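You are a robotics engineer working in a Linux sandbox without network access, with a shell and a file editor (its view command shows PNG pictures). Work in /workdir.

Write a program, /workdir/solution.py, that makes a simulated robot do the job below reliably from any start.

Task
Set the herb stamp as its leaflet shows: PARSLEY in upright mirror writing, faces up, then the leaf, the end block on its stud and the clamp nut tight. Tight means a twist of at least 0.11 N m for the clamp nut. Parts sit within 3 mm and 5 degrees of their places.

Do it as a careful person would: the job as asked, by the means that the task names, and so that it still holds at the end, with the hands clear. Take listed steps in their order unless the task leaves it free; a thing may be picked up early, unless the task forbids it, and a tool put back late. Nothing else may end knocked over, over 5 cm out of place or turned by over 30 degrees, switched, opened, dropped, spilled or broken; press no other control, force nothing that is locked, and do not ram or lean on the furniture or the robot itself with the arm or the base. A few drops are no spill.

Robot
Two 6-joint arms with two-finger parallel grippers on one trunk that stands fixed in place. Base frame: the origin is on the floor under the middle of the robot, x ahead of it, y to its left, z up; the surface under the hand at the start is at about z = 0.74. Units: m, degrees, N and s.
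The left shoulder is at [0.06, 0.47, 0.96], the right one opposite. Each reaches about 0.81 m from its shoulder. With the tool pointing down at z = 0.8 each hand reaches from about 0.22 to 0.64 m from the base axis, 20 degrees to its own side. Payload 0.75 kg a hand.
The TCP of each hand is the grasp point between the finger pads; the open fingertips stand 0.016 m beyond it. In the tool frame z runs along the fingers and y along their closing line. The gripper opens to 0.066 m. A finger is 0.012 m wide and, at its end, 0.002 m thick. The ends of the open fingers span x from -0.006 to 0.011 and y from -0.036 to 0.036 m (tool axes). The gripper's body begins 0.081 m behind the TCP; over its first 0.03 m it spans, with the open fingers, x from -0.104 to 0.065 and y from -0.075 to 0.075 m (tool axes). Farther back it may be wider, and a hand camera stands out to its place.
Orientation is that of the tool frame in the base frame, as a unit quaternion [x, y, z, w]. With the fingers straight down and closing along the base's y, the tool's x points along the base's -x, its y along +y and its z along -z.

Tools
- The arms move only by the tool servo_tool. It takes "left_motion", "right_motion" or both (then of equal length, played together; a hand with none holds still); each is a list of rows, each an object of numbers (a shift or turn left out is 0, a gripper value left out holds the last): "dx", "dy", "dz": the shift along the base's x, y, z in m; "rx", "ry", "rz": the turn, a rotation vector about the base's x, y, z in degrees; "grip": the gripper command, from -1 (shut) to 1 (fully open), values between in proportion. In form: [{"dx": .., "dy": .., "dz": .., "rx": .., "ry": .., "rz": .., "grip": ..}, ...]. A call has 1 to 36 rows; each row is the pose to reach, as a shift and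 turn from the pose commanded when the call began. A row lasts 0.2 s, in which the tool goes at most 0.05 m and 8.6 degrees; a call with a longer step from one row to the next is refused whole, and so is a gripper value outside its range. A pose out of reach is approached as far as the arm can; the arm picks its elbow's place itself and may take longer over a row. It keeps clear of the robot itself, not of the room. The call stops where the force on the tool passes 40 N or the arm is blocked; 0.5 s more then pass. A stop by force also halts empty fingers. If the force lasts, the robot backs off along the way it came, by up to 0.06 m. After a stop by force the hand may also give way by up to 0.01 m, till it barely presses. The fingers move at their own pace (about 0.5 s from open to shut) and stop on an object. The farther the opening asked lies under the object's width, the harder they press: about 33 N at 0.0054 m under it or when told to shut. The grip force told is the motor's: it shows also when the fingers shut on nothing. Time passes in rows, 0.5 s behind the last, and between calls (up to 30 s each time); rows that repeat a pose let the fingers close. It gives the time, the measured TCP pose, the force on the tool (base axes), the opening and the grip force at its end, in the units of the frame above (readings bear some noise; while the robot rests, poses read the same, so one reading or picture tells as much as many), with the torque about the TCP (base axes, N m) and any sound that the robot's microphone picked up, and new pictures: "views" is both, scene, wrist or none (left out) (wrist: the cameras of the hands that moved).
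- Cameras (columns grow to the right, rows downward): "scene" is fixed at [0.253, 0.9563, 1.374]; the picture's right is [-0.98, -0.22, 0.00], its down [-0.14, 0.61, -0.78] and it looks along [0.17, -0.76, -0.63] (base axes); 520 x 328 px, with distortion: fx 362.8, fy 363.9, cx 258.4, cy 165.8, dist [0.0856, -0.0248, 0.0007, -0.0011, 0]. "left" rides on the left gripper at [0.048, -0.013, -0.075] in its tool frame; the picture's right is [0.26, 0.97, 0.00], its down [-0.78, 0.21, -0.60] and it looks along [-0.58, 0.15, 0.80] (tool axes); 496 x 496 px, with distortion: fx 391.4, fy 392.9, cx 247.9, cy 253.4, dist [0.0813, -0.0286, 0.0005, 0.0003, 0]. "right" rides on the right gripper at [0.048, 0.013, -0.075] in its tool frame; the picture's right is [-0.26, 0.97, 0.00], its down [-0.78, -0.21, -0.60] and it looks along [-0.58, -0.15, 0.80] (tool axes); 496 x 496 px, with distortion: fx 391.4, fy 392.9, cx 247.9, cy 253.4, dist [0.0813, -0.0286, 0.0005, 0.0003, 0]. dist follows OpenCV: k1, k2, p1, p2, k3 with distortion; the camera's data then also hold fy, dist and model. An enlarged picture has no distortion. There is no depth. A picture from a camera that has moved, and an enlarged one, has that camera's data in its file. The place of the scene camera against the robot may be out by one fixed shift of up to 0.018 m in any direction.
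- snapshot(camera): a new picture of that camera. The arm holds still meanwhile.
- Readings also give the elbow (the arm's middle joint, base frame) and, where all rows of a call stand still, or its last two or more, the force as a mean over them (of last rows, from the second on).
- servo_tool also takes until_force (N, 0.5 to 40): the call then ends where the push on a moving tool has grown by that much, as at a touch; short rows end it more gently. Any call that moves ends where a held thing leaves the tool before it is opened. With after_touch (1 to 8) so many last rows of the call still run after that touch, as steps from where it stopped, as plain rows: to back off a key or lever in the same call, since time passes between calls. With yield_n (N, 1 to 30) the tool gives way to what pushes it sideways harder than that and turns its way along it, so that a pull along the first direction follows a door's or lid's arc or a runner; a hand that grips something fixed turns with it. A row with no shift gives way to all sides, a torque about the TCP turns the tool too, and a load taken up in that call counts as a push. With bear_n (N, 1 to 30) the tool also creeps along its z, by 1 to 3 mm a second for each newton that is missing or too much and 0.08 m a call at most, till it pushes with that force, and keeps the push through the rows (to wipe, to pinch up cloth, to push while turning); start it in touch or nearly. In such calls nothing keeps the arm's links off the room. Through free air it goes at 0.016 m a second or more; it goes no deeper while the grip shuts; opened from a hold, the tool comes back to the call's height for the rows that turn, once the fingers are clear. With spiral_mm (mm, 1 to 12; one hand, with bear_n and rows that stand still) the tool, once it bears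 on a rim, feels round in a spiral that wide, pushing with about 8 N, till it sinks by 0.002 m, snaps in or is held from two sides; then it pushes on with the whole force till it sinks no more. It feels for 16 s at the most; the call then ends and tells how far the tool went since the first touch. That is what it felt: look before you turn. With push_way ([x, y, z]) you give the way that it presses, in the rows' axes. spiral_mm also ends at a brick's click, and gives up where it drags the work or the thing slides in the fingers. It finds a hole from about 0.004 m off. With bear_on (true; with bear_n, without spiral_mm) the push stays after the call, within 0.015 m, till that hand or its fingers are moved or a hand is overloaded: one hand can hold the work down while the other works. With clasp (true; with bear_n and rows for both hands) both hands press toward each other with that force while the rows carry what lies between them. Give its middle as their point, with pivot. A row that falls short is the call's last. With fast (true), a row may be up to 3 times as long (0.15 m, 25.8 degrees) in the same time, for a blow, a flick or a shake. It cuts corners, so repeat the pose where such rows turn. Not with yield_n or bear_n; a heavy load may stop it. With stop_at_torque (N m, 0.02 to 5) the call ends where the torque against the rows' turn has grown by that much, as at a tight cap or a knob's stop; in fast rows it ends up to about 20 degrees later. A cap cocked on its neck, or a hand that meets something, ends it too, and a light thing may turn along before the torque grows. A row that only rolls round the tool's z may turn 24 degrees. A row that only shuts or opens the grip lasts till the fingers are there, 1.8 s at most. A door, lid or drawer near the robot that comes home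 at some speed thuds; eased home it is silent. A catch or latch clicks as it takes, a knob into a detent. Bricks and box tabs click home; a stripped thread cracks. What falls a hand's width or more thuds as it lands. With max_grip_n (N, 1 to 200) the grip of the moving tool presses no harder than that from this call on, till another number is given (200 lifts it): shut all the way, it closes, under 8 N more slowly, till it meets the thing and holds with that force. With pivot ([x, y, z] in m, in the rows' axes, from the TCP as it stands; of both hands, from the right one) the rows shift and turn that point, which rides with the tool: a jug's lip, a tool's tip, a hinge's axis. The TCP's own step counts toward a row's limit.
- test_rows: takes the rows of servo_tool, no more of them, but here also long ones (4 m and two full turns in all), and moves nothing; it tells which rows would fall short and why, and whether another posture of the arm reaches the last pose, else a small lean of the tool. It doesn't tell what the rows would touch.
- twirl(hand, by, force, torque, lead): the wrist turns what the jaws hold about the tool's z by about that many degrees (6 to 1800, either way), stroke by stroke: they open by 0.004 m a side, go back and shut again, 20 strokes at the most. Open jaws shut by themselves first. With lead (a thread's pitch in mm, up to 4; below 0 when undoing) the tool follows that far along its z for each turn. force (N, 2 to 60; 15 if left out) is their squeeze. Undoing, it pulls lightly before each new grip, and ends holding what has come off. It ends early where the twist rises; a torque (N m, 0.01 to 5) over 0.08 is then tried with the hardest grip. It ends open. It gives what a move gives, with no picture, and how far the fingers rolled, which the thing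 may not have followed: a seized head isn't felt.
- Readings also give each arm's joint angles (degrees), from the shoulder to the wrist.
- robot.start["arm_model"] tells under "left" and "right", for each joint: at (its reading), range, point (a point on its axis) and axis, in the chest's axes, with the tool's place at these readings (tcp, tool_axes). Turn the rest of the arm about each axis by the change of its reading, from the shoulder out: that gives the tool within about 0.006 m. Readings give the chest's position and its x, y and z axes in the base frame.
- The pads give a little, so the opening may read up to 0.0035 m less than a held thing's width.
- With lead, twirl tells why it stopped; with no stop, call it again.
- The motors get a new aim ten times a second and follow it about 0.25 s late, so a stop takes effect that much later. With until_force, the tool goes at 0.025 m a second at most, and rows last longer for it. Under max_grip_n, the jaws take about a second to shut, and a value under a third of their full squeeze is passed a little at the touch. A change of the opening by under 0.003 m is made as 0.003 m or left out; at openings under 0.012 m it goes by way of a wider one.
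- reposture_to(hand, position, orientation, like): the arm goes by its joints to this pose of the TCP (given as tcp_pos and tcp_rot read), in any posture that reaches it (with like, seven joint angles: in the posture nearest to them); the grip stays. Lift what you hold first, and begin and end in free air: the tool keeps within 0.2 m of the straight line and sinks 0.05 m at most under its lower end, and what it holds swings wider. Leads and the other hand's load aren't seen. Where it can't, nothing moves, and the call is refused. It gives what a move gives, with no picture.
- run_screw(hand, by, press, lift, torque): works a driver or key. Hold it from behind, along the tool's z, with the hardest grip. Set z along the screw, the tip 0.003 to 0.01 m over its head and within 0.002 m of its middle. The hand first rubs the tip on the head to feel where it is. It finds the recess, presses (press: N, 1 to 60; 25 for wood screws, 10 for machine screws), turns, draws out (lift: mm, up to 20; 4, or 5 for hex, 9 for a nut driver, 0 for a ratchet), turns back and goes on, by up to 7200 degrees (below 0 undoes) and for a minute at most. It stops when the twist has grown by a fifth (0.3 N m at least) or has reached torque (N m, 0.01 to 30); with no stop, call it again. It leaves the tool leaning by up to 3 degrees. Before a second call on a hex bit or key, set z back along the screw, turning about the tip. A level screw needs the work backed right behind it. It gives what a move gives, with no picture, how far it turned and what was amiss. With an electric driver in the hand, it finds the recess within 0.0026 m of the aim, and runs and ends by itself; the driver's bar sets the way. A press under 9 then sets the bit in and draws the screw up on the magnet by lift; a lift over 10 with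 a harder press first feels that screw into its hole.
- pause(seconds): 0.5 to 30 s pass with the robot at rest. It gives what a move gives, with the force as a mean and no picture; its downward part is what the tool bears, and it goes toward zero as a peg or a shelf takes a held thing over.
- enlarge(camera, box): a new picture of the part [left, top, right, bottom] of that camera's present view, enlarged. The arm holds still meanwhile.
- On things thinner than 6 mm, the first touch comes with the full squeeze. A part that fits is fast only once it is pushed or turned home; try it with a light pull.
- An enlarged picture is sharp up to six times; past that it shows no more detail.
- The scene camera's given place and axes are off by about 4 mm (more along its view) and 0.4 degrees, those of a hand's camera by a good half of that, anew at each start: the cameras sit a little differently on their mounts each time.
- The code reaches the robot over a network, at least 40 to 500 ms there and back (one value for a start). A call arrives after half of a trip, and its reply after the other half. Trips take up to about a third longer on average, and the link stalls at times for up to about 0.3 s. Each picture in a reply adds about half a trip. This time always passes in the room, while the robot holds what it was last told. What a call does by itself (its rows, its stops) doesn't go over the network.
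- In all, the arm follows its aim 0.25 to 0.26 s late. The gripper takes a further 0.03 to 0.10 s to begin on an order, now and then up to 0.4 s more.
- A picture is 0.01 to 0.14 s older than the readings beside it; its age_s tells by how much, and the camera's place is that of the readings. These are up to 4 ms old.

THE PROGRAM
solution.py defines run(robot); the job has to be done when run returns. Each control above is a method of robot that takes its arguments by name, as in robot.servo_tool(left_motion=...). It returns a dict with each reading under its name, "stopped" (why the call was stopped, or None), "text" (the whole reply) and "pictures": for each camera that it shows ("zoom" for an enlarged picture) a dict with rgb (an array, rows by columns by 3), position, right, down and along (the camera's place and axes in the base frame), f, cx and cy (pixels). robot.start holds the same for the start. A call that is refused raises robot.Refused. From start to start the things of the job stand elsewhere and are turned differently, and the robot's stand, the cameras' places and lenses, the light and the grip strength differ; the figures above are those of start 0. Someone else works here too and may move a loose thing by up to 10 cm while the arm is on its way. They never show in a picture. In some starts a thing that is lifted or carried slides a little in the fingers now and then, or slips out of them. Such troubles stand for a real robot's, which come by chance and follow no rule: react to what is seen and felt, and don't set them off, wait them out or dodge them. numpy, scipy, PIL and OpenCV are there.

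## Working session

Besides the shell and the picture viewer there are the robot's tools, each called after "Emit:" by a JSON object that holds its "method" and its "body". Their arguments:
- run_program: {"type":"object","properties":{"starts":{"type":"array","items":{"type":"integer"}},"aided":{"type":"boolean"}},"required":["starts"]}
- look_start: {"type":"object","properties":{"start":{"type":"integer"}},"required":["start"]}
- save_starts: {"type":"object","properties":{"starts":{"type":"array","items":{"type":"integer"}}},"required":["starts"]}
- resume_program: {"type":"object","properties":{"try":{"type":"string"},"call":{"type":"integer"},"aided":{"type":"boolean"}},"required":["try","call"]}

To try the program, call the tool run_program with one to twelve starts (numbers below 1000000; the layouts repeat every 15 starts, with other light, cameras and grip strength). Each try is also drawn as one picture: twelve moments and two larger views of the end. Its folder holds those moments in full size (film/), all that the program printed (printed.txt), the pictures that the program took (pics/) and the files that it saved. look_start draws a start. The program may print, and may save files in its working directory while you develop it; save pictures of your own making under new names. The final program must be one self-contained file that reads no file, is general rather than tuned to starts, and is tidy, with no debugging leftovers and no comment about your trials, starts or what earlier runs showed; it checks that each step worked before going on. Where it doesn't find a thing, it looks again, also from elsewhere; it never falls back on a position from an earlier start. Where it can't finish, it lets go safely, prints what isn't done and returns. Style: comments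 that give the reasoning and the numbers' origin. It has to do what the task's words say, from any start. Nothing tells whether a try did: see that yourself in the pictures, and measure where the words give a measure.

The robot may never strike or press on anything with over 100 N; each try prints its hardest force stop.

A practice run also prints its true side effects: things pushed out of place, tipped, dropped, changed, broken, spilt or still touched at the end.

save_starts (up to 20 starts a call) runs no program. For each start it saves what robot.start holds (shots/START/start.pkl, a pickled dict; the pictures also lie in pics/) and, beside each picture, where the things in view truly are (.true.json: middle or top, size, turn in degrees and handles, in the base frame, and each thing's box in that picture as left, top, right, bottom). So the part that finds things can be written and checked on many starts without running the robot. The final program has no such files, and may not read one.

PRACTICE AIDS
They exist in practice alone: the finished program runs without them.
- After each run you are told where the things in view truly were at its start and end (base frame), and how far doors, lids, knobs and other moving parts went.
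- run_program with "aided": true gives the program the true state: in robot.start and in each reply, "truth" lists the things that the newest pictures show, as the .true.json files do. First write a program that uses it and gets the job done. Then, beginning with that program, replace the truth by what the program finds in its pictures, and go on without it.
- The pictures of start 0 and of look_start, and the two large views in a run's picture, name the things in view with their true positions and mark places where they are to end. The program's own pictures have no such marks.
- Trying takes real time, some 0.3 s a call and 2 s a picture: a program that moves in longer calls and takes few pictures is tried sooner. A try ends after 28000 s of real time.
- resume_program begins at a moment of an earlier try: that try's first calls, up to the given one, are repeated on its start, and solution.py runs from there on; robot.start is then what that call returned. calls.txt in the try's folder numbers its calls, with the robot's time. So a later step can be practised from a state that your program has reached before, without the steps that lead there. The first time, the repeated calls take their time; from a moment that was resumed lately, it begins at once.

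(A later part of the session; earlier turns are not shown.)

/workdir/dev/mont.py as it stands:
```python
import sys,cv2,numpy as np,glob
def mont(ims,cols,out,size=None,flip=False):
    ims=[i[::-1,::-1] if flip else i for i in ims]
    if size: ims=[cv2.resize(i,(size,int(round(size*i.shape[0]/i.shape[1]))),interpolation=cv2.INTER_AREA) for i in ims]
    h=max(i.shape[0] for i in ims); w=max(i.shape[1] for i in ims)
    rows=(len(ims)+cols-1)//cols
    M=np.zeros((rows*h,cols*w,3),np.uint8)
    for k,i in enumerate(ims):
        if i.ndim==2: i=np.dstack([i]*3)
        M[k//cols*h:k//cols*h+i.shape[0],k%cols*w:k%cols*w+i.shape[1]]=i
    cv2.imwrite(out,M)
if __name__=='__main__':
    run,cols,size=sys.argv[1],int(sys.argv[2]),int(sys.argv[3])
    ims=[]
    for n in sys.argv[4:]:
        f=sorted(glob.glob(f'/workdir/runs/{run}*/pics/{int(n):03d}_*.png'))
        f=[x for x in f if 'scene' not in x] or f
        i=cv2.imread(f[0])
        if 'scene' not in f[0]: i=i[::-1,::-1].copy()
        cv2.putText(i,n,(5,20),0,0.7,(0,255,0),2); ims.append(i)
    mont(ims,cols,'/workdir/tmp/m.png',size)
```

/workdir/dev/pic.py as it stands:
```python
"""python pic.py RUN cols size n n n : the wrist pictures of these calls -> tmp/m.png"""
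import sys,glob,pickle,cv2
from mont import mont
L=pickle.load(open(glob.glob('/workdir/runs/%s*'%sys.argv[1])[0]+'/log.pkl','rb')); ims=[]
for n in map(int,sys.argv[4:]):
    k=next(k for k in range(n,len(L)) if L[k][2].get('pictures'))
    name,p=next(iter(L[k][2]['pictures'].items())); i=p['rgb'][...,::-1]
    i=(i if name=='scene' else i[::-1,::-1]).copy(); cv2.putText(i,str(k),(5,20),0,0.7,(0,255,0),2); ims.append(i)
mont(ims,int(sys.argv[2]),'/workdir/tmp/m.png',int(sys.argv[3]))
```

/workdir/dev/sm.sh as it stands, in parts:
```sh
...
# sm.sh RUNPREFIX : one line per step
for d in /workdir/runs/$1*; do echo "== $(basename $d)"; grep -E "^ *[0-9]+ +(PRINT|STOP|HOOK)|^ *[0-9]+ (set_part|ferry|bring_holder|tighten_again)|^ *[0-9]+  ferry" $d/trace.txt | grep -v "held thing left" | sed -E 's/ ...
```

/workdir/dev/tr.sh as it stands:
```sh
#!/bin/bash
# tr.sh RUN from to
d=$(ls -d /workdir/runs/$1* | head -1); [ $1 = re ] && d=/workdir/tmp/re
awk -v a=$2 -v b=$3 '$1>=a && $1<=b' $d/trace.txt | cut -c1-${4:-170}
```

```bash
cd /workdir; for r in 266 273; do echo == $r; grep "PRINT\|found \|find_fallen" runs/054_start$r/trace.txt | grep -v "Looking for\|held thing left" | sed 's/ holder true.*//; s/from \[[^]]*\]//' | cut -c1-135; done
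```

```text
== 266
  47 PRINT Trouble: the holder is not where it was
  52  found holder [555.9 30.0 742.7|-0.0 -0.0 6.9] true [565  35 758] y7 t0
 125     PRINT DROP P  true [485 156 748] y-63 t90
 138  found P [491.8 154.0 748.2|13.1 -90.0 0.0] true [485 156 748] y-63 t90
 162  found P [490.2 145.8 737.4|-0.0 0.0 -81.2] true [498 151 755] y-80 t0
 174     PRINT DROP P  true [416 138 767] y98 t90
 187  found P [422.6 134.9 766.6|90.0 -0.0 -83.3] true [416 138 767] y98 t90
 211  found P [344.8 161.4 737.5|-0.0 0.0 109.7] true [352 169 755] y110 t0
 377     PRINT DROP E  true [431  79 748] y-110 t90
 402  found E [427.5 86.2 751.2|68.4 -90.0 0.0] true [431  79 748] y-110 t90
 419 PRINT Trouble: something is in the hand's way
 451  found E [490.3 149.3 737.5|-0.0 0.0 -80.9] true [497 154 755] y-80 t0
 539     PRINT DROP leaf  true [397   7 755] y64 t180
 560  found leaf [388.4 -0.0 771.7|y63.7 l0.0] true [397   7 755] y64 t180
 586  found leaf [296.7 196.7 747.6|-97.9 -90.0 0.0] true [306 217 748] y-96 t90
 598    PRINT DROP leaf  true [324 209 748] y47 t90
 608  found leaf [313.6 189.6 747.6|-99.3 -90.0 0.0] true [324 209 748] y47 t90
 628  found leaf [297.7 211.1 738.0|0.0 0.0 -100.4] true [306 217 755] y-100 t0
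 659      PRINT DROP end block  true [269  35 748] y50 t0
 669  found end block [260.6 28.4 744.0|0.0 0.0 49.5] true [269  35 748] y50 t0
 687      PRINT DROP end block  true [343   2 756] y64 t0
 699  found end block [334.8 -2.6 747.9|0.0 -0.0 62.8] true [343   2 756] y64 t0
 710 PRINT Trouble: the fingers missed the end block
 724      PRINT DROP end block  true [307  20 751] y47 t90
 743  found end block [292.5 19.2 751.4|90.0 0.0 47.1] true [307  20 751] y47 t90
 757 PRINT Trouble: something is in the hand's way
 775 PRINT Trouble: something is in the hand's way
 792 PRINT Trouble: something is in the hand's way
 805 PRINT Trouble: the leaf is not in its place
 811  found leaf [337.9 31.0 741.5|0.0 0.0 55.9] true [355  35 765] y65 t46
 817 PRINT Trouble: the leaf is not where it was
 827  found leaf [338.3 28.6 736.3|0.0 0.0 -128.7] true [355  35 765] y65 t46
 834 PRINT Trouble: the leaf is not where it was
 856  found leaf [338.6 27.8 735.4|0.0 0.0 -127.1] true [355  35 765] y65 t46
 862 PRINT Trouble: the leaf is not where it was
 884  found leaf [356.9 23.9 756.5|48.6 0.3 -115.2] true [355  35 765] y65 t46
 895 PRINT Trouble: something is in the hand's way
 909 PRINT Trouble: something is in the hand's way
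 920 PRINT Trouble: something is in the hand's way
 933 PRINT Trouble: something is in the hand's way
 943 PRINT Trouble: the Y is not in its place
 949 PRINT Trouble: the E is not in its place
 962 PRINT Trouble: something is in the hand's way
 980 PRINT Trouble: something is in the hand's way
 992 PRINT Trouble: the leaf is not where it was
 992 PRINT Not done, as too much went wrong. Still to be set: E, Y, leaf, end block, clamp nut
 996 PRINT calls 997 sim 3101 real 1301 cpu 314
== 273
 108     PRINT DROP P  true [394 161 748] y-172 t90
 125  found P [392.3 180.7 746.8|104.2 -90.0 0.0] true [394 161 748] y-172 t90
 148  found P [395.6 259.1 739.6|-0.0 0.0 82.0] true [396 255 755] y81 t0
 235     PRINT DROP R  true [392  59 766] y36 t27
 253  found R [385.5 71.1 760.0|57.2 -0.7 38.5] true [394  57 765] y37 t57
 262 PRINT Trouble: something is in the hand's way
 274 PRINT Trouble: something is in the hand's way
 286 PRINT Trouble: something is in the hand's way
 314  found R [286.3 59.0 737.5|-0.0 0.0 -127.3] true [285  57 755] y-128 t0
 321 PRINT Trouble: the A is not in its place
 327 PRINT Trouble: the A lies otherwise than it seemed to
 348 PRINT Trouble: the holder is not where it was
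 396     find_fallen holder (16) 610.00 0.68
 443     find_fallen holder (20) 820.00 0.55
 443 PRINT Not done, as the holder is nowhere to be seen. Still to be set: A, R, S, L, E, Y, leaf, end block, clamp nut
 445 PRINT calls 446 sim 1213 real 609 cpu 162
```

```bash
cd /workdir; for r in 267 269; do echo == $r; grep "PRINT\|found \|find_fallen" runs/054_start$r/trace.txt | grep -v "Looking for\|held thing left" | sed 's/ holder true.*//; s/from \[[^]]*\]//; s/PRINT //; s/  */ /g' | cut -c1-110 | tail -n 48 | head -n 40; done
```

```text
== 267
 217 DROP L true [301 -8 755] y-148 t0
 224 found L [304.3 -6.3 741.2|0.0 -0.0 -149.2] true [301 -8 755] y-148 t0
 284 DROP E true [ 458 -183 766] y-95 t46
 305 found E [446.8 -182.6 761.2|54.8 -0.5 84.0] true [ 457 -183 765] y-95 t55
 317 Trouble: something is in the hand's way
 330 Trouble: something is in the hand's way
 344 Trouble: something is in the hand's way
 357 Trouble: something is in the hand's way
 371 Trouble: something is in the hand's way
 386 Trouble: something is in the hand's way
 401 Trouble: something is in the hand's way
 410 Trouble: the L is not in its place
 419 Trouble: something is in the hand's way
 432 Trouble: something is in the hand's way
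 444 Trouble: the E is not where it was
 490 find_fallen E (15) 610.00 0.68
 593 find_fallen E (22) 820.00 0.55
 608 found E [648.6 53.4 765.1|y97.6 l35.0] true [ 457 -178 764] y-94 t59
 639 Trouble: the E is not where it was
 690 find_fallen E (15) 610.00 0.68
 777 find_fallen E (22) 820.00 0.55
 789 found E [446.5 -177.9 761.9|56.6 -2.0 86.9] true [ 457 -178 765] y-95 t57
 800 Trouble: something is in the hand's way
 815 Trouble: something is in the hand's way
 842 found E [379.6 -175.3 739.1|-0.0 -0.0 -110.9] true [ 377 -176 755] y-110 t0
 849 Trouble: the L is not in its place
 861 DROP L true [ 450 -204 763] y-95 t0
 869 found L [454.9 -204.1 746.3|0.0 0.0 -95.1] true [ 450 -204 763] y-95 t0
 877 Trouble: the S is not in its place
 893 found S [534.7 -227.4 752.2|90.0 0.0 175.4] true [ 533 -210 751] y176 t90
 931 found S [521.1 -241.6 737.9|0.0 0.0 170.4] true [ 518 -240 755] y170 t0
 963 DROP L true [ 519 -206 751] y-95 t90
 981 found L [537.2 -209.4 750.6|-90.0 0.0 84.7] true [ 519 -206 751] y-95 t90
 998 DROP L true [ 541 -225 755] y-155 t0
1009 found L [544.4 -227.7 739.7|-0.0 0.0 -157.5] true [ 541 -225 755] y-155 t0
1124 DROP leaf true [ 455 -146 763] y-95 t0
1132 found leaf [460.6 -142.3 741.5|0.0 0.0 -95.5] true [ 455 -146 763] y-95 t0
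1147 DROP leaf true [ 470 -150 767] y-96 t90
1166 found leaf [458.5 -150.3 768.1|90.0 0.0 83.3] true [ 470 -150 767] y-96 t90
1173 Trouble: the leaf is not where it was
== 269
 307 found R [421.2 190.8 756.2|-90.0 0.0 12.2] true [415 202 751] y12 t90
 329 found R [328.6 210.9 740.4|-0.0 -0.0 -8.3] true [325 208 755] y-10 t0
 396 DROP L true [400 156 766] y11 t36
 412 found L [400.9 169.2 761.0|55.8 -1.7 13.0] true [401 151 765] y11 t51
 421 Trouble: something is in the hand's way
 433 Trouble: something is in the hand's way
 447 Trouble: something is in the hand's way
 472 found L [378.4 84.8 742.8|-0.0 0.0 -8.9] true [373 80 755] y-10 t0
 479 Trouble: the S is not in its place
 485 Trouble: the S is not where it was
 492 found S [431.9 167.0 745.4|0.0 0.0 13.8] true [426 163 765] y11 t11
 527 DROP L true [392 161 765] y21 t55
 534 found L [394.5 172.1 736.4|0.0 0.0 19.8] true [392 161 765] y21 t55
 539 Trouble: the L is not where it was
 544 found L [394.8 170.9 734.8|0.0 -0.0 20.1] true [392 161 765] y21 t55
 549 Trouble: the L is not where it was
 554 found L [394.4 170.6 734.1|0.0 0.0 20.1] true [392 161 765] y21 t55
 560 Trouble: the L is not where it was
 566 found L [394.6 170.9 735.1|0.0 0.0 19.4] true [392 161 765] y21 t55
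 572 Trouble: the L is not where it was
 578 found L [394.5 170.8 735.3|0.0 0.0 20.5] true [392 161 765] y21 t55
 583 Trouble: the L is not where it was
 631 find_fallen L (16) 610.00 0.68
 643 found L [394.9 171.2 735.6|0.0 -0.0 20.5] true [392 161 765] y21 t55
 648 Trouble: the L is not where it was
 696 find_fallen L (16) 610.00 0.68
 783 find_fallen L (23) 820.00 0.55
 795 find_fallen E (23) 820.00 0.55
 799 found L [394.0 175.1 735.3|-0.0 0.0 24.9] true [392 161 765] y21 t55
 803 Trouble: the L is not where it was
 854 find_fallen L (16) 610.00 0.68
 886 found L [648.5 181.6 764.2|-74.8 -59.5 168.0] true [392 161 765] y21 t55
 892 Trouble: the L is not where it was
 936 find_fallen L (16) 610.00 0.68
1031 find_fallen L (23) 820.00 0.55
1043 found L [394.8 171.1 735.7|0.0 -0.0 19.4] true [392 161 765] y21 t55
1049 Trouble: the L is not where it was
1098 find_fallen L (16) 610.00 0.68
1193 find_fallen L (23) 820.00 0.55
1205 found L [401.8 152.8 757.4|62.3 0.9 -158.2] true [392 161 765] y21 t55
```

```bash
cd /workdir/dev
grep -n "look_round\|seen holder" ../runs/054_start269/trace.txt | awk '$2>500 && $2<600' | cut -c1-130 | tail -n 12;  bash tr.sh 054_start267 1166 1228 150 | grep -v "move\|grip\|renewed" | head -n 30; python pic.py 054_start269 4 300 412 418 420 539 > /dev/null; cp ../tmp/m.png ../tmp/a.png; python pic.py 054_start267 4 300 311 316 1172 1173 >/dev/null; cp ../tmp/m.png ../tmp/b.png;  python pic.py 054_start266 4 300 750 753 756 817 >/dev/null; python -c "
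import cv2,numpy as np
I=[cv2.imread('/workdir/tmp/%s.png'%n) for n in 'abm']; w=max(i.shape[1] for i in I)
cv2.imwrite('/workdir/tmp/m.png',np.vstack([np.pad(i,((0,0),(0,w-i.shape[1]),(0,0))) for i in I]))"
```

```text
890: 516   seen holder [396.  160.7 750.6] y12.9 true [393 158 758] y12 t0
918: 528   look_round L [406.1 162.4 816.3] 200
927: 537   seen holder [396.  160.8 750.6] y12.9 true [393 158 758] y12 t0
944: 539   look_round L [394.5 172.1 751.3] 200
952: 547   seen holder [395.9 160.9 750.4] y13.0 true [393 158 758] y12 t0
969: 549   look_round L [394.8 170.9 749.6] 200
977: 557   seen holder [396.  160.9 750.5] y13.0 true [393 158 758] y12 t0
994: 560   look_round L [394.4 170.6 749. ] 200
1002: 569   seen holder [396.1 161.  750.5] y13.0 true [393 158 758] y12 t0
1019: 572   look_round L [394.6 170.9 749.9] 200
1027: 581   seen holder [396.1 160.8 750.7] y12.9 true [393 158 758] y12 t0
1044: 583   look_round L [394.5 170.8 750.2] 200
1166  found leaf [458.5 -150.3 768.1|90.0 0.0 83.3] true [ 470 -150  767] y-96 t90
1166 inspect
1171   track holder sup 0.93 seen 0.62 d [-0.8 -0.2 0.1|0.8 0.2 0.1] -> [453.9 -188.3 742.3|0.8 0.2 -94.8]
1171   seen holder [ 453.7 -188.3  750.3] y-94.8 true [ 452 -189  758] y-94 t0
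1171   track P sup 0.86 seen 0.42 d [0.5 -0.4 -0.0|0.0 -0.0 0.8] -> [446.3 -273.0 750.2|0.0 -0.0 -93.9]
1171   sits P True
1171   track A sup 0.83 seen 0.39 d [0.0 -0.4 -0.0|-0.1 0.1 -0.5] -> [447.8 -255.6 750.2|-0.1 0.1 -95.3]
1171   sits A True
1171   track R sup 0.84 seen 0.45 d [0.0 -0.2 -0.1|-0.1 0.0 -0.7] -> [449.3 -238.6 750.2|-0.1 0.0 -95.4]
1171   sits R True
1171   track S sup 0.86 seen 0.45 d [-0.2 -0.3 -0.1|-0.0 0.1 -0.6] -> [450.7 -221.5 750.2|-0.0 0.1 -95.4]
1171   sits S True
1171   track L sup 0.82 seen 0.44 d [-0.0 -0.6 -0.1|-0.3 0.0 -0.6] -> [451.8 -204.7 750.2|-0.3 0.0 -95.4]
1171   sits L True
1171   track E sup 0.85 seen 0.53 d [-0.2 -0.7 -0.1|-0.5 0.1 -0.3] -> [453.1 -187.6 750.2|-0.5 0.1 -95.0]
1171   sits E True
1171   track Y sup 0.82 seen 0.67 d [0.2 0.1 -0.2|0.3 -0.6 -0.7] -> [455.3 -171.1 750.0|0.3 -0.6 -95.5]
1171   sits Y True
1171 ferry leaf
1171  take leaf grasp(right w17 lean-25 skew-18 along0 cost440)
1173    track None sup 0.45 seen 0.95 d [0.2 -0.1 -2.4|0.4 -0.0 -0.5] -> [456.2 -149.8 768.1|90.4 0.5 83.3]
1173 PRINT Trouble: the leaf is not where it was
1173 recover
1173  seek leaf
1173   PRINT Looking for the leaf
1173   look_round leaf [ 473.3 -152.   768.1] 200
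1173    look_over [ 473.3 -152.   768.1] 130 955.00
1179    look_over [ 473.3 -152.   768.1] 200 980.00
1185  found leaf [459.2 -149.5 766.9|90.0 0.0 83.5] true [ 470 -150  767] y-96 t90
1185 inspect
```

View /workdir/tmp/m.png

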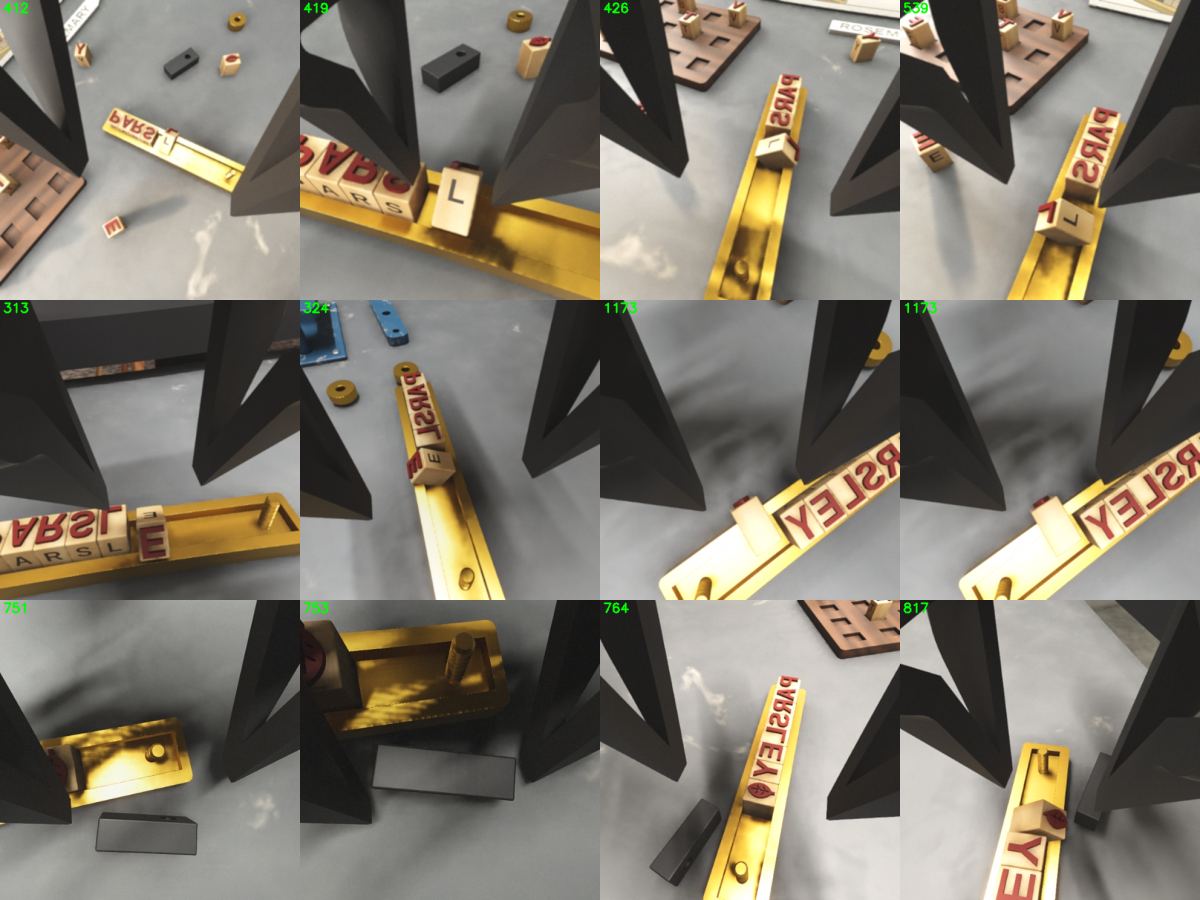

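```bash
cd /workdir && ls && wc -l src/* && cat src/90_job*
```

```text
build.py
dev
pics
runs
shots
snap
solution.py
src
start0
tmp
    92 src/10_geometry.py
   104 src/20_view.py
   171 src/30_fit.py
   154 src/40_shapes.py
   276 src/45_find.py
   213 src/50_arm.py
   179 src/60_hand.py
    56 src/65_calibrate.py
   396 src/70_bench.py
   291 src/80_plan.py
   532 src/90_job.py
  2464 total


# ---------------------------------------------------------------------------------------------
# Looking about, and handling things
# ---------------------------------------------------------------------------------------------

class Worker:
    def __init__(self, robot):
        self.hands = [Hand(robot, side) for side in ("left", "right")]
        self.bench, self.calibration = Bench(), Calibration(self.hands)
        self.planner = Planner(self.bench, self.hands)
        # By how much the pads give, as read on the last block.
        self.give = 1.0

    def park(self, hand):
        """Takes the hand out of the other's way and out of its sight."""
        place = tool((260, np.sign(hand.shoulder[1]) * 600, HIGH), 0)
        if np.linalg.norm(hand.pose[:3, 3] - place[:3, 3]) > 40:
            hand.travel(place)

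    def travel(self, hand, target, opening=None):
        for other in self.hands:
            if other is not hand:
                self.park(other)
        hand.travel(target, opening)

    def look_over(self, near, radius, height, hands=None):
        """Pictures that together show the table within radius of that point."""
        shots = []
        for hand, pose in self.planner.lookouts(near, radius, height, hands or self.hands):
            self.travel(hand, pose, FULL_OPENING)
            shots.append((hand, hand.shoot()))
        return shots

    def calibrate(self, shots):
        for hand, shot in shots:
            view = hand.develop(shot)
            for fit in self.bench.standing(view):
                self.calibration.add(view, fit, self.bench.blocks[fit.shape.name])
        if shots and self.calibration.sightings:
            self.calibration.solve()

    def more_landmarks(self, hand):
        """A hand that has seen too few blocks to know its tilt also looks at the nearest ones."""
        places = sorted(self.calibration.places.values(), key=lambda place: flat_distance(place, hand.shoulder))
        if not places or np.diag(hand.offset_doubt)[3:5].max() < 0.9 ** 2:
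            return []
        return self.look_over(np.mean(places[:4], axis=0), 190, HIGH, [hand])

    def survey(self, height, radius, bar=GOOD_MERIT):
        """Finds everything on the table. The first time, it also calibrates cameras and arms."""
        bench, shots = self.bench, self.look_over(MIDDLE, radius, height)
        if bench.floor is None:
            for hand in self.hands:
                hand.calibrate_camera([shot for taker, shot in shots if taker is hand])
            self.calibrate(shots)
            for hand in self.hands:
                self.calibrate(self.more_landmarks(hand))
        views = [hand.develop(shot) for hand, shot in shots]
        for name in bench.in_pockets:
            bench.find(bench.blocks[name], views, MIDDLE, radius, (STANDING,))
        loose = [thing for thing in (bench.holder, *bench.parts) if not thing.in_place]
        # All that stands is found first, so that none of it is taken for something fallen.
        loose = [thing for thing in loose if not bench.find(thing, views, MIDDLE, radius, (STANDING,))]
        # Fallen blocks look alike, so one that was seen lying keeps its name.
        loose = [thing for thing in loose if thing.lost or thing.upright]
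        for thing in loose:
            thing.lost = True
        if bench.floor is None:
            bench.find_thumb_nuts(views)
        for thing in loose:
            self.find_fallen(thing, views, radius, bar)
        bench.floor = Floor(views, bench.known())

    def find_fallen(self, thing, views, radius, bar):
        """From afar, much can pass for a fallen thing, so the likeliest places get a closer look.
        Tools can pass for the end block even then, so it is believed only as far as it can tumble."""
        anywhere = thing.pose is None or isinstance(thing.shape, Block)
        near, radius, places = (MIDDLE, radius, []) if anywhere else (thing.middle, 280, [])
        for fit in self.bench.candidates(thing, views, near, radius, FALLEN, FAIR_MERIT - 0.1):
            place = middle_of(fit.shape, fit.pose)
            if len(places) < 3 and all(flat_distance(place, other) > 40 for other in places):
                places.append(place)
                if self.look_round(thing, place, 40, bar):
                    return

    def look_round(self, thing, near, radius, bar=GOOD_MERIT):
        """Looks for a thing near a point. One that isn't face up takes more views to tell."""
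        views = []
        for span, height, postures in ((130, HIGH - 25, (STANDING,)), (200, HIGH, (STANDING, FALLEN, LEANING))):
            views += [hand.develop(shot) for hand, shot in self.look_over(near, span, height)]
            if self.bench.find(thing, views, near, min(span, radius), postures, bar):
                return True
        return False

    def seek(self, thing):
        """Looks for a thing round where it was, and then all over the table."""
        print("Looking for the", thing.name)
        if thing.pose is not None and self.look_round(thing, thing.middle, 200):
            return
        for height, radius, bar in ((HIGH - 25, MOST, GOOD_MERIT), (HIGH + 15, WHOLE, FAIR_MERIT)):
            self.survey(height, radius, bar)
            if not thing.lost:
                return
        raise Defeat(f"the {thing.name} is nowhere to be seen")

    def watch(self, hand, thing, radius, view=None):
        """Looks at the thing from where the hand is."""
        view = view or hand.look()
        if not self.bench.follow(view, thing, radius, hand.screens):
            thing.lost = True
            raise Trouble(f"the {thing.name} is not where it was")

    def watch_again(self, hand, thing, radius, view=None):
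        """The same, for a move that was planned on the thing's being within radius of its place."""
        before = thing.pose
        self.watch(hand, thing, radius, view)
        if np.linalg.norm(apply(before, thing.corners) - thing.box(), axis=1).max() > 2 * radius:
            raise Trouble(f"the {thing.name} lies otherwise than it seemed to")

    def take(self, thing, grasp):
        hand = grasp.hand
        self.planner.failed.append(grasp.pose(thing))
        self.travel(hand, backed(grasp.pose(thing), HOVER), grasp.opening)
        self.watch_again(hand, thing, 12)
        hand.go(backed(grasp.pose(thing), 30), grasp.pose(thing), pace=12)
        self.watch_again(hand, thing, 5)
        hand.close_in(grasp.pose(thing), (6 if thing.shape is HOLDER else 1.6, 2.5, 2.0))
        hand.shut()
        give = grasp.width - hand.opening
        # A bare block's broad and narrow sides, which differ by 5 mm, may have been mistaken for each other.
        doubt = 5 if thing.model is BARE_BLOCK else 0
        if not -3.0 - doubt < give < 3.8 + doubt:
            raise Trouble(f"the fingers missed the {thing.name}")
        if thing.model in BLOCKS.values():
            self.give = give
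        # Across its flutes, the clamp nut is up to 0.9 mm narrower; a thumb nut is 2 mm wider than it.
        if thing.shape is NUT and give < self.give - 0.7 and not self.bench.at_holder(thing, 8):
            self.bench.note_thumb_nut(thing.pose)
            thing.lost = True
            raise Trouble("that was a thumb nut")
        self.planner.failed.pop()
        # The fingers have turned the thing square and pushed it into the middle.
        place = apply(inverse(hand.pose), thing.pose[:3, 3]) * (1, 0, 1) + grasp.hold[:3, 3] * EY
        hand.held, hand.hold, hand.grasp = thing, frame(grasp.hold[:3, :3], place), grasp

    def look_at_held(self, hand):
        """Measures how the thing sits in the fingers, where it may have slid by some millimetres.
        If the picture doesn't tell, the last measure stands."""
        thing, view = hand.held, hand.look()
        if hand.empty:
            raise Trouble(f"the {thing.name} has slipped out")
        axes = np.kron(np.eye(2), hand.pose[:3, :3])
        slack = axes @ np.diag(np.square([4, 0.7, 4, 0.7, 5, 0.7])) @ axes.T
        fit = track(view, thing.model, hand.pose @ hand.hold, slack, 8)
        if fit.borne_out:
            hand.hold = inverse(hand.pose) @ fit.pose
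        return view

    def let_go(self, hand):
        """The arm is first aimed at where it is, so that it doesn't spring on as the fingers open."""
        hand.move(hand.pose)
        thing, hand.held = hand.held, None
        thing.pose = settled(thing.shape, hand.pose @ hand.hold)
        hand.back_off(hand.grasp.opening)

    def put_down(self, hand, place):
        thing, planned = hand.held, place @ inverse(hand.hold)
        self.travel(hand, hand.raised(planned))
        self.look_at_held(hand)
        place = standing_at(thing.shape, planned @ hand.hold, middle_of(thing.shape, place)[:2])
        # The arm's height is known to within 8 mm. The lowest thing that can be in the way is 12 mm high.
        hand.go(shift(z=-3) @ place @ inverse(hand.hold), pace=10)
        if (hand.pose @ hand.hold)[2, 3] - place[2, 3] > 10:
            self.planner.taken.append(place[:2, 3])
            raise Trouble(f"something lies where the {thing.name} was to go")
        self.let_go(hand)
        if thing.model is BARE_BLOCK:
            # Only now can its glyph be read, and that from above.
            thing.lost = True
        else:
            self.watch(hand, thing, 8)


# ---------------------------------------------------------------------------------------------
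# The job
# ---------------------------------------------------------------------------------------------

class Job(Worker):
    # The nut's strokes use the last joint's range, but for 10 degrees at each end.
    stroke_end, nut_opening = JOINT_HIGH[5] - 10, 2 * NUT.radius + 12
    # What the last joint's own friction adds to a twist's reading, as read with open fingers.
    joint_twist = 0.035

    def __init__(self, robot):
        super().__init__(robot)
        # The hand that sets, and whether the stamp has been looked over since it was last touched.
        self.setter, self.checked = None, False
        # The twist that the nut took in each grip since it met its seat, and the yaw for the next grip.
        self.twists, self.next_yaw = [], 0.0

    def awkward(self, hand):
        return awkwardness(hand, self.bench.holder.pose[:2, 3], heading(self.bench.holder.pose[:3, 0]))

    def choose_setter(self):
        """The hand that does the setting is the one for which the least has to be moved."""
        def toil(hand):
            drag = self.planner.dragging(hand)[0] if self.awkward(hand) > 0 else 0
            return 0.4 * drag + 100 * sum(beyond_reach(hand, part.middle[:2]) > 25 for part in self.bench.parts)
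        self.setter = min(self.hands, key=toil)

    def ferry(self, thing, keep_off=()):
        """Brings a part to a free spot, upright and turned so that the setter can take it."""
        grasp, end = self.planner.ferrying(thing, self.setter, keep_off)
        if grasp is None:
            raise Defeat(f"the {thing.name} is out of reach")
        self.checked &= not self.bench.at_holder(thing, 8)
        self.take(thing, grasp)
        self.put_down(grasp.hand, end @ grasp.hold)

    def bring_holder(self):
        """The holder is too heavy to lift at arm's length, so it is drawn over the table."""
        holder, (_, grasp, path, in_the_way) = self.bench.holder, self.planner.dragging(self.setter)
        if grasp is None:
            raise Defeat("the holder is out of reach")
        for part in in_the_way:
            self.ferry(part, [apply(pose, (x, 0, 0))[:2] for pose in path for x in range(-100, 101, 20)])
        self.take(holder, grasp)
        hand, rise = grasp.hand, shift(z=holder.pose[2, 3] - path[0][2, 3] + 0.5)
        self.checked = False
        hand.go(*[rise @ pose @ inverse(hand.hold) for pose in path[2::2]], pace=10)
        self.let_go(hand)
        self.watch(hand, holder, 12)

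    def inspect(self):
        """Looks over the stamp. A part that isn't seen in its place is looked at from elsewhere."""
        hand, bench, views = self.setter, self.bench, []
        # A covered part can't be seen, and is kept where it was seen before.
        doubtful = [part for part in bench.parts if part.in_place and not bench.covered(part)]
        for x, radius in ((-55, 12), (-100, 5), (20, 5)):
            lookout = bench.holder.pose @ tool((x, 0, 105), 0)
            if hand.spare(lookout) > 1.5:
                self.travel(hand, lookout, FULL_OPENING)
                views.append(hand.look())
                self.watch(hand, bench.holder, radius, views[-1])
                doubtful = [part for part in doubtful if not bench.sits(views[-1], part)]
                if not doubtful:
                    break
        self.checked = True
        if doubtful:
            # Whatever was set after it has to come out again.
            for part in bench.parts[bench.parts.index(doubtful[0]):]:
                part.in_place = False
            for part in doubtful:
                part.lost = not any(bench.follow(view, part, 8) for view in views)
            raise Trouble(f"the {doubtful[0].name} is not in its place")

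    # --- Putting parts in. Poses are the held part's, in the holder's axes. ---

    def hold_at(self, *places, **options):
        hand = self.setter
        hand.go(*[self.bench.holder.pose @ place @ inverse(hand.hold) for place in places], **options)
        return self.held_at()

    def held_at(self):
        return (inverse(self.bench.holder.pose) @ self.setter.pose @ self.setter.hold)[:3, 3]

    def watch_holder(self, radius):
        """Part and holder are measured in the same picture, so the arm's errors drop out."""
        hand, bench = self.setter, self.bench
        view = self.look_at_held(hand)
        self.watch_again(hand, bench.holder, radius, view)
        if isinstance(hand.held.shape, Block) and not bench.follow_row(view, radius, hand.screens):
            raise Trouble("the row is not where it was")

    def line_up(self, place, tolerance):
        """Carries the held part over the holder and lowers it to that pose."""
        hand, holder = self.setter, self.bench.holder
        self.travel(hand, hand.raised(holder.pose @ place @ inverse(hand.hold)))
        self.watch_holder(8)
        if angle_between(hand.hold[:3, 2], -EZ) > (6 if hand.held.shape is NUT else 14):
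            raise Trouble(f"the {hand.held.name} has turned in the fingers")
        self.hold_at(place, pace=12)
        self.watch_holder(3)
        hand.close_in(holder.pose @ place @ inverse(hand.hold), tolerance)

    def set_block(self, block):
        """The channel leaves 0.4 mm a side, less than the arm is sure of. So the block goes in
        aslant: its low edge first, then sideways against the wall, then upright. That is done
        7 mm short of its place; it is then slid up against the row."""
        def place(x, y, z, roll=0):
            return block.seat @ frame(turn(EX * roll), (x, y, z))

        depth = HOLDER.rim - HOLDER.floor
        self.line_up(place(-7, 1.8, depth + 4, 9), (2.5, 1.2, 2.0))
        for sweep in (2.0, 4.0):
            self.hold_at(place(-7, 1.8, depth + 2, 9), place(-7, 1.8, depth - 1.8, 9), pace=3, touching=True)
            self.hold_at(place(-7, -sweep, depth - 2.5, 9), place(-7, -sweep, 3, 4), place(-7, 0, 0.5),
                         pace=2, touching=True)
            self.look_at_held(self.setter)
            if self.held_at()[2] < HOLDER.floor + depth / 2:
                break
        else:
            raise Trouble(f"the {block.name} stays on the rim")
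        # Across its own line the arm pushes with only 0.35 N per mm, and a wall's rub holds the
        # block back. So it is wagged, and aimed ever farther till it has closed up the row.
        short = np.inf
        for beyond in (2, 4, 7, 11, 15):
            wag = [place(beyond, y, 2) for y in (1, -1, 0)]
            before, short = short, block.seat[0, 3] - self.hold_at(*wag, pace=2, touching=True)[0]
            if short < 0.2 or before - 0.3 < short < 1:
                break
        # A pressed row is a spring, which would throw the block over as the fingers open. In easing
        # off, the arm goes about 0.5 mm farther than it is told.
        self.hold_at(*[place(0.5, y, 0.5) for y in (0.7, -0.7, 0)], pace=2, touching=True)

    def set_on_stud(self, part):
        """The hole leaves under a millimetre. If the part lands on the stud's top, it is rubbed
        round on it in growing circles, pressed by the arm's springiness, till it sinks."""
        entry = shift(*part.seat[:2, 3], HOLDER.stud_top)
        self.line_up(shift(z=3) @ entry, (0.8, 0.8, 2.0))
        pressed = shift(z=-4.5) @ entry
        for radius in (0, 1.0, 1.6, 2.4, 3.2):
            circle = [shift(*turn(EZ * angle) @ (radius, 0, 0)) @ pressed for angle in range(0, 361, 45) if radius]
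            miss = self.hold_at(*circle, pressed, pace=0.9 if radius else 2, touching=True) - entry[:3, 3]
            # The nut sinks 3 mm before its thread begins.
            if miss[2] < -1.8:
                return
            pressed = shift(*np.clip(-miss[:2], -2.5, 2.5)) @ pressed
        raise Trouble(f"the {part.name} doesn't go on the stud")

    def set_end_block(self, part):
        """It is let down till the fingertips meet the rim; the stud guides it the rest of the way."""
        self.set_on_stud(part)
        for twists in ((0,), (2, -2, 0), (4, -4, 0)):
            places = [shift(z=2.5) @ part.seat @ frame(turn(EZ * twist)) for twist in twists]
            if self.hold_at(*places, pace=3, touching=True)[2] < HOLDER.rim - 1:
                return
        # The row may be too long, so its last block is set and pushed up once more.
        self.bench.blocks["leaf"].in_place = False
        raise Trouble("the end block stays on the rim")

    def set_part(self, part, grasp):
        hand = self.setter
        self.take(part, grasp)
        self.checked = False
        if part.shape is NUT:
            # It is round, so it can go on with the camera looking along the holder.
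            hand.hold[:3, :3] = DOWN
            self.set_on_stud(part)
            # The rubbing has left the joints strained, and the hand would creep up or down.
            hand.go(shift(z=-1) @ hand.pose)
            part.pose, hand.held = shift(*apply(hand.pose, hand.hold[:3, 3])), None
            self.tighten()
            return
        (self.set_end_block if part.shape is END_BLOCK else self.set_block)(part)
        self.let_go(hand)
        part.in_place = True

    # --- The nut ---

    def grip_nut(self):
        """Takes the nut on its stud in line with the last joint, the fingertips 5 mm over the end block."""
        hand, nut, holder = self.setter, self.bench.nut, self.bench.holder
        self.watch(hand, nut, 5)
        if not self.bench.on_stud(nut):
            raise Trouble("the clamp nut is off its stud")
        # Each stroke drags the holder a little, and the nut tells by how much.
        drag = (nut.pose - holder.pose @ nut.seat)[:2, 3]
        self.bench.note(holder, Fit(HOLDER, shift(*drag) @ holder.pose))
        height = (holder.pose @ nut.seat)[2, 3] + 5 + TIP_NEAR[2]
        target = tool((*nut.pose[:2, 3], height), yaw_of(hand.pose)) @ shift(x=-1)
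        hand.close_in(target, (1.3, 2.0, 1.8))
        hand.shut()
        if hand.opening < 2 * NUT.radius - 5:
            raise Trouble("the fingers missed the clamp nut")

    def run_down(self):
        """Turns the nut to its seat, which takes 6.4 turns. The fingers open only a little between
        the strokes, so that they pass the leaf."""
        hand, nut = self.setter, self.bench.nut
        for _ in range(12):
            # A stroke brings it down by 1.1 mm, and its height is seen to about 2 mm. Near its seat
            # the stop is set finer, as a weak grip slips round the flutes at 0.15 N m.
            near_seat = (inverse(self.bench.holder.pose @ nut.seat) @ nut.pose)[2, 3] < 3.5
            if hand.roll(self.stroke_end, sink=2.0, stop_at_torque=0.1 if near_seat else 0.15):
                if hand.empty:
                    raise Trouble("the fingers have lost the clamp nut")
                if near_seat:
                    return
                hand.roll(-self.stroke_end, sink=-2.0)
                raise Trouble("the clamp nut bound before it was down, and has been turned back")
            hand.grip(self.nut_opening)
            hand.roll(-self.stroke_end, sink=-2.0)
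            self.grip_nut()
        raise Trouble("the clamp nut doesn't meet its seat")

    def twist_home(self):
        """After a stop the wrist turns back a little, so the last twist is made in small steps and
        measured. It is given up at the first slip, which would work the nut out of the fingers."""
        hand, readings, width = self.setter, [], self.setter.opening
        self.twists.append(0.0)
        for _ in range(8):
            roll = hand.backward(hand.command)[5] + 1.5
            if roll > JOINT_HIGH[5] or hand.roll(roll) or hand.opening < width - 0.6:
                return
            # One reading may be off by 0.04 N m, so three are averaged.
            readings.append(hand.twist - self.joint_twist)
            twist = sum(readings[-3:]) / 3
            gain = twist - self.twists[-1]
            self.twists[-1] += max(gain, 0)
            if twist > 0.22 or gain < (0.005 if self.tight else -0.025):
                return

    @property
    def tight(self):
        """The aim is to pass the task's 0.11 N m by a good margin. If the grip is too weak for
        that in several tries, the reading's noise will do as a margin."""
        return max(self.twists, default=0) > max(0.165 - 0.01 * len(self.twists), 0.13)

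    def tighten(self):
        """Begins with the nut in the fingers, on its stud."""
        self.checked = False
        if len(self.twists) > 10:
            raise Defeat(f"the clamp nut takes only {max(self.twists):.2f} N m in this grip")
        if self.twists:
            self.twist_home()
        # A nut that turns freely takes 0.025 N m.
        if not self.twists or self.twists[-1] < 0.06 and not self.tight:
            self.run_down()
            self.twist_home()
        # The nut has twelve flutes, and the fingers hold twice as well before a ridge as behind it.
        # They have slipped by some 7 degrees, so the next grip is half a flute on from this one.
        self.next_yaw = yaw_of(self.setter.pose) - 8
        self.setter.back_off(self.nut_opening)
        self.bench.nut.in_place = self.tight

    def tighten_again(self):
        hand, nut = self.setter, self.bench.nut
        yaw = self.next_yaw + 30 * round((heading(self.bench.holder.pose[:3, 0]) - self.next_yaw) / 30)
        self.travel(hand, backed(tool(nut.middle, yaw), HOVER), self.nut_opening)
        self.watch(hand, nut, 8)
        hand.go(tool(nut.middle + 14 * EZ, yaw_of(hand.pose)), pace=12)
        self.grip_nut()
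        self.tighten()

    # --- The whole ---

    def step(self):
        """Does the next thing that is to be done, and tells whether there was any."""
        bench = self.bench
        lost = next((thing for thing in (bench.holder, *bench.parts) if thing.lost), None)
        part = next((part for part in bench.parts if not part.in_place), None)
        if lost:
            self.seek(lost)
        elif self.setter is None:
            self.choose_setter()
        elif self.awkward(self.setter) > (10 if part is bench.parts[0] else 30):
            self.bring_holder()
        elif not self.checked:
            self.inspect()
        elif part is None:
            return False
        elif bench.on_stud(bench.nut):
            if part is not bench.nut:
                raise Defeat(f"the nut is on, but the {part.name} is not in its place")
            self.tighten_again()
        elif stray := bench.stray(part):
            self.ferry(stray)
        elif grasp := self.planner.setting_grasp(part, self.setter):
            self.set_part(part, grasp)
        else:
            self.ferry(part)
        return True

    def recover(self):
        """Empties the hands and takes them up from the table."""
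        self.checked = False
        for hand in self.hands:
            thing = hand.held
            if thing and hand.empty:
                thing.pose, thing.lost, hand.held = hand.pose @ hand.hold, True, None
                # It may still hang by an edge, and would then be carried off.
                hand.grip(20)
            elif thing is self.bench.holder:
                self.let_go(hand)
                thing.lost = True
            elif thing:
                end = self.planner.ferrying(thing, self.setter, held=hand.grasp)[1]
                self.put_down(hand, thing.pose if end is None else end @ hand.grasp.hold)
            if apply(hand.pose, TIP_FAR)[2] < CARRY - 15:
                hand.back_off(min(max(hand.opening, 24) + 14, FULL_OPENING))

    def work(self):
        """Without mishaps the job takes about 35 steps."""
        troubles = 0
        for _ in range(100):
            try:
                if troubles:
                    self.recover()
                if self.bench.floor is None:
                    self.survey(HIGH, MOST)
                elif not self.step():
                    return
                troubles = 0
            except Trouble as trouble:
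                print("Trouble:", trouble)
                troubles += 1
                if troubles > 7 or sum(hand.bumps for hand in self.hands) > 4:
                    raise Defeat(str(trouble)) from trouble
        raise Defeat("too much went wrong")

    def withdraw(self):
        for _ in range(3):
            try:
                self.recover()
                for hand in self.hands:
                    self.park(hand)
                return
            except Trouble as trouble:
                print("Trouble:", trouble)


def run(robot):
    job = Job(robot)
    try:
        job.work()
        print(f"The stamp is set, and the clamp nut took a twist of {max(job.twists):.2f} N m.")
    except Defeat as defeat:
        print(f"Not done, as {defeat}. Still to be set:",
              ", ".join(part.name for part in job.bench.parts if not part.in_place))
    job.withdraw()
```

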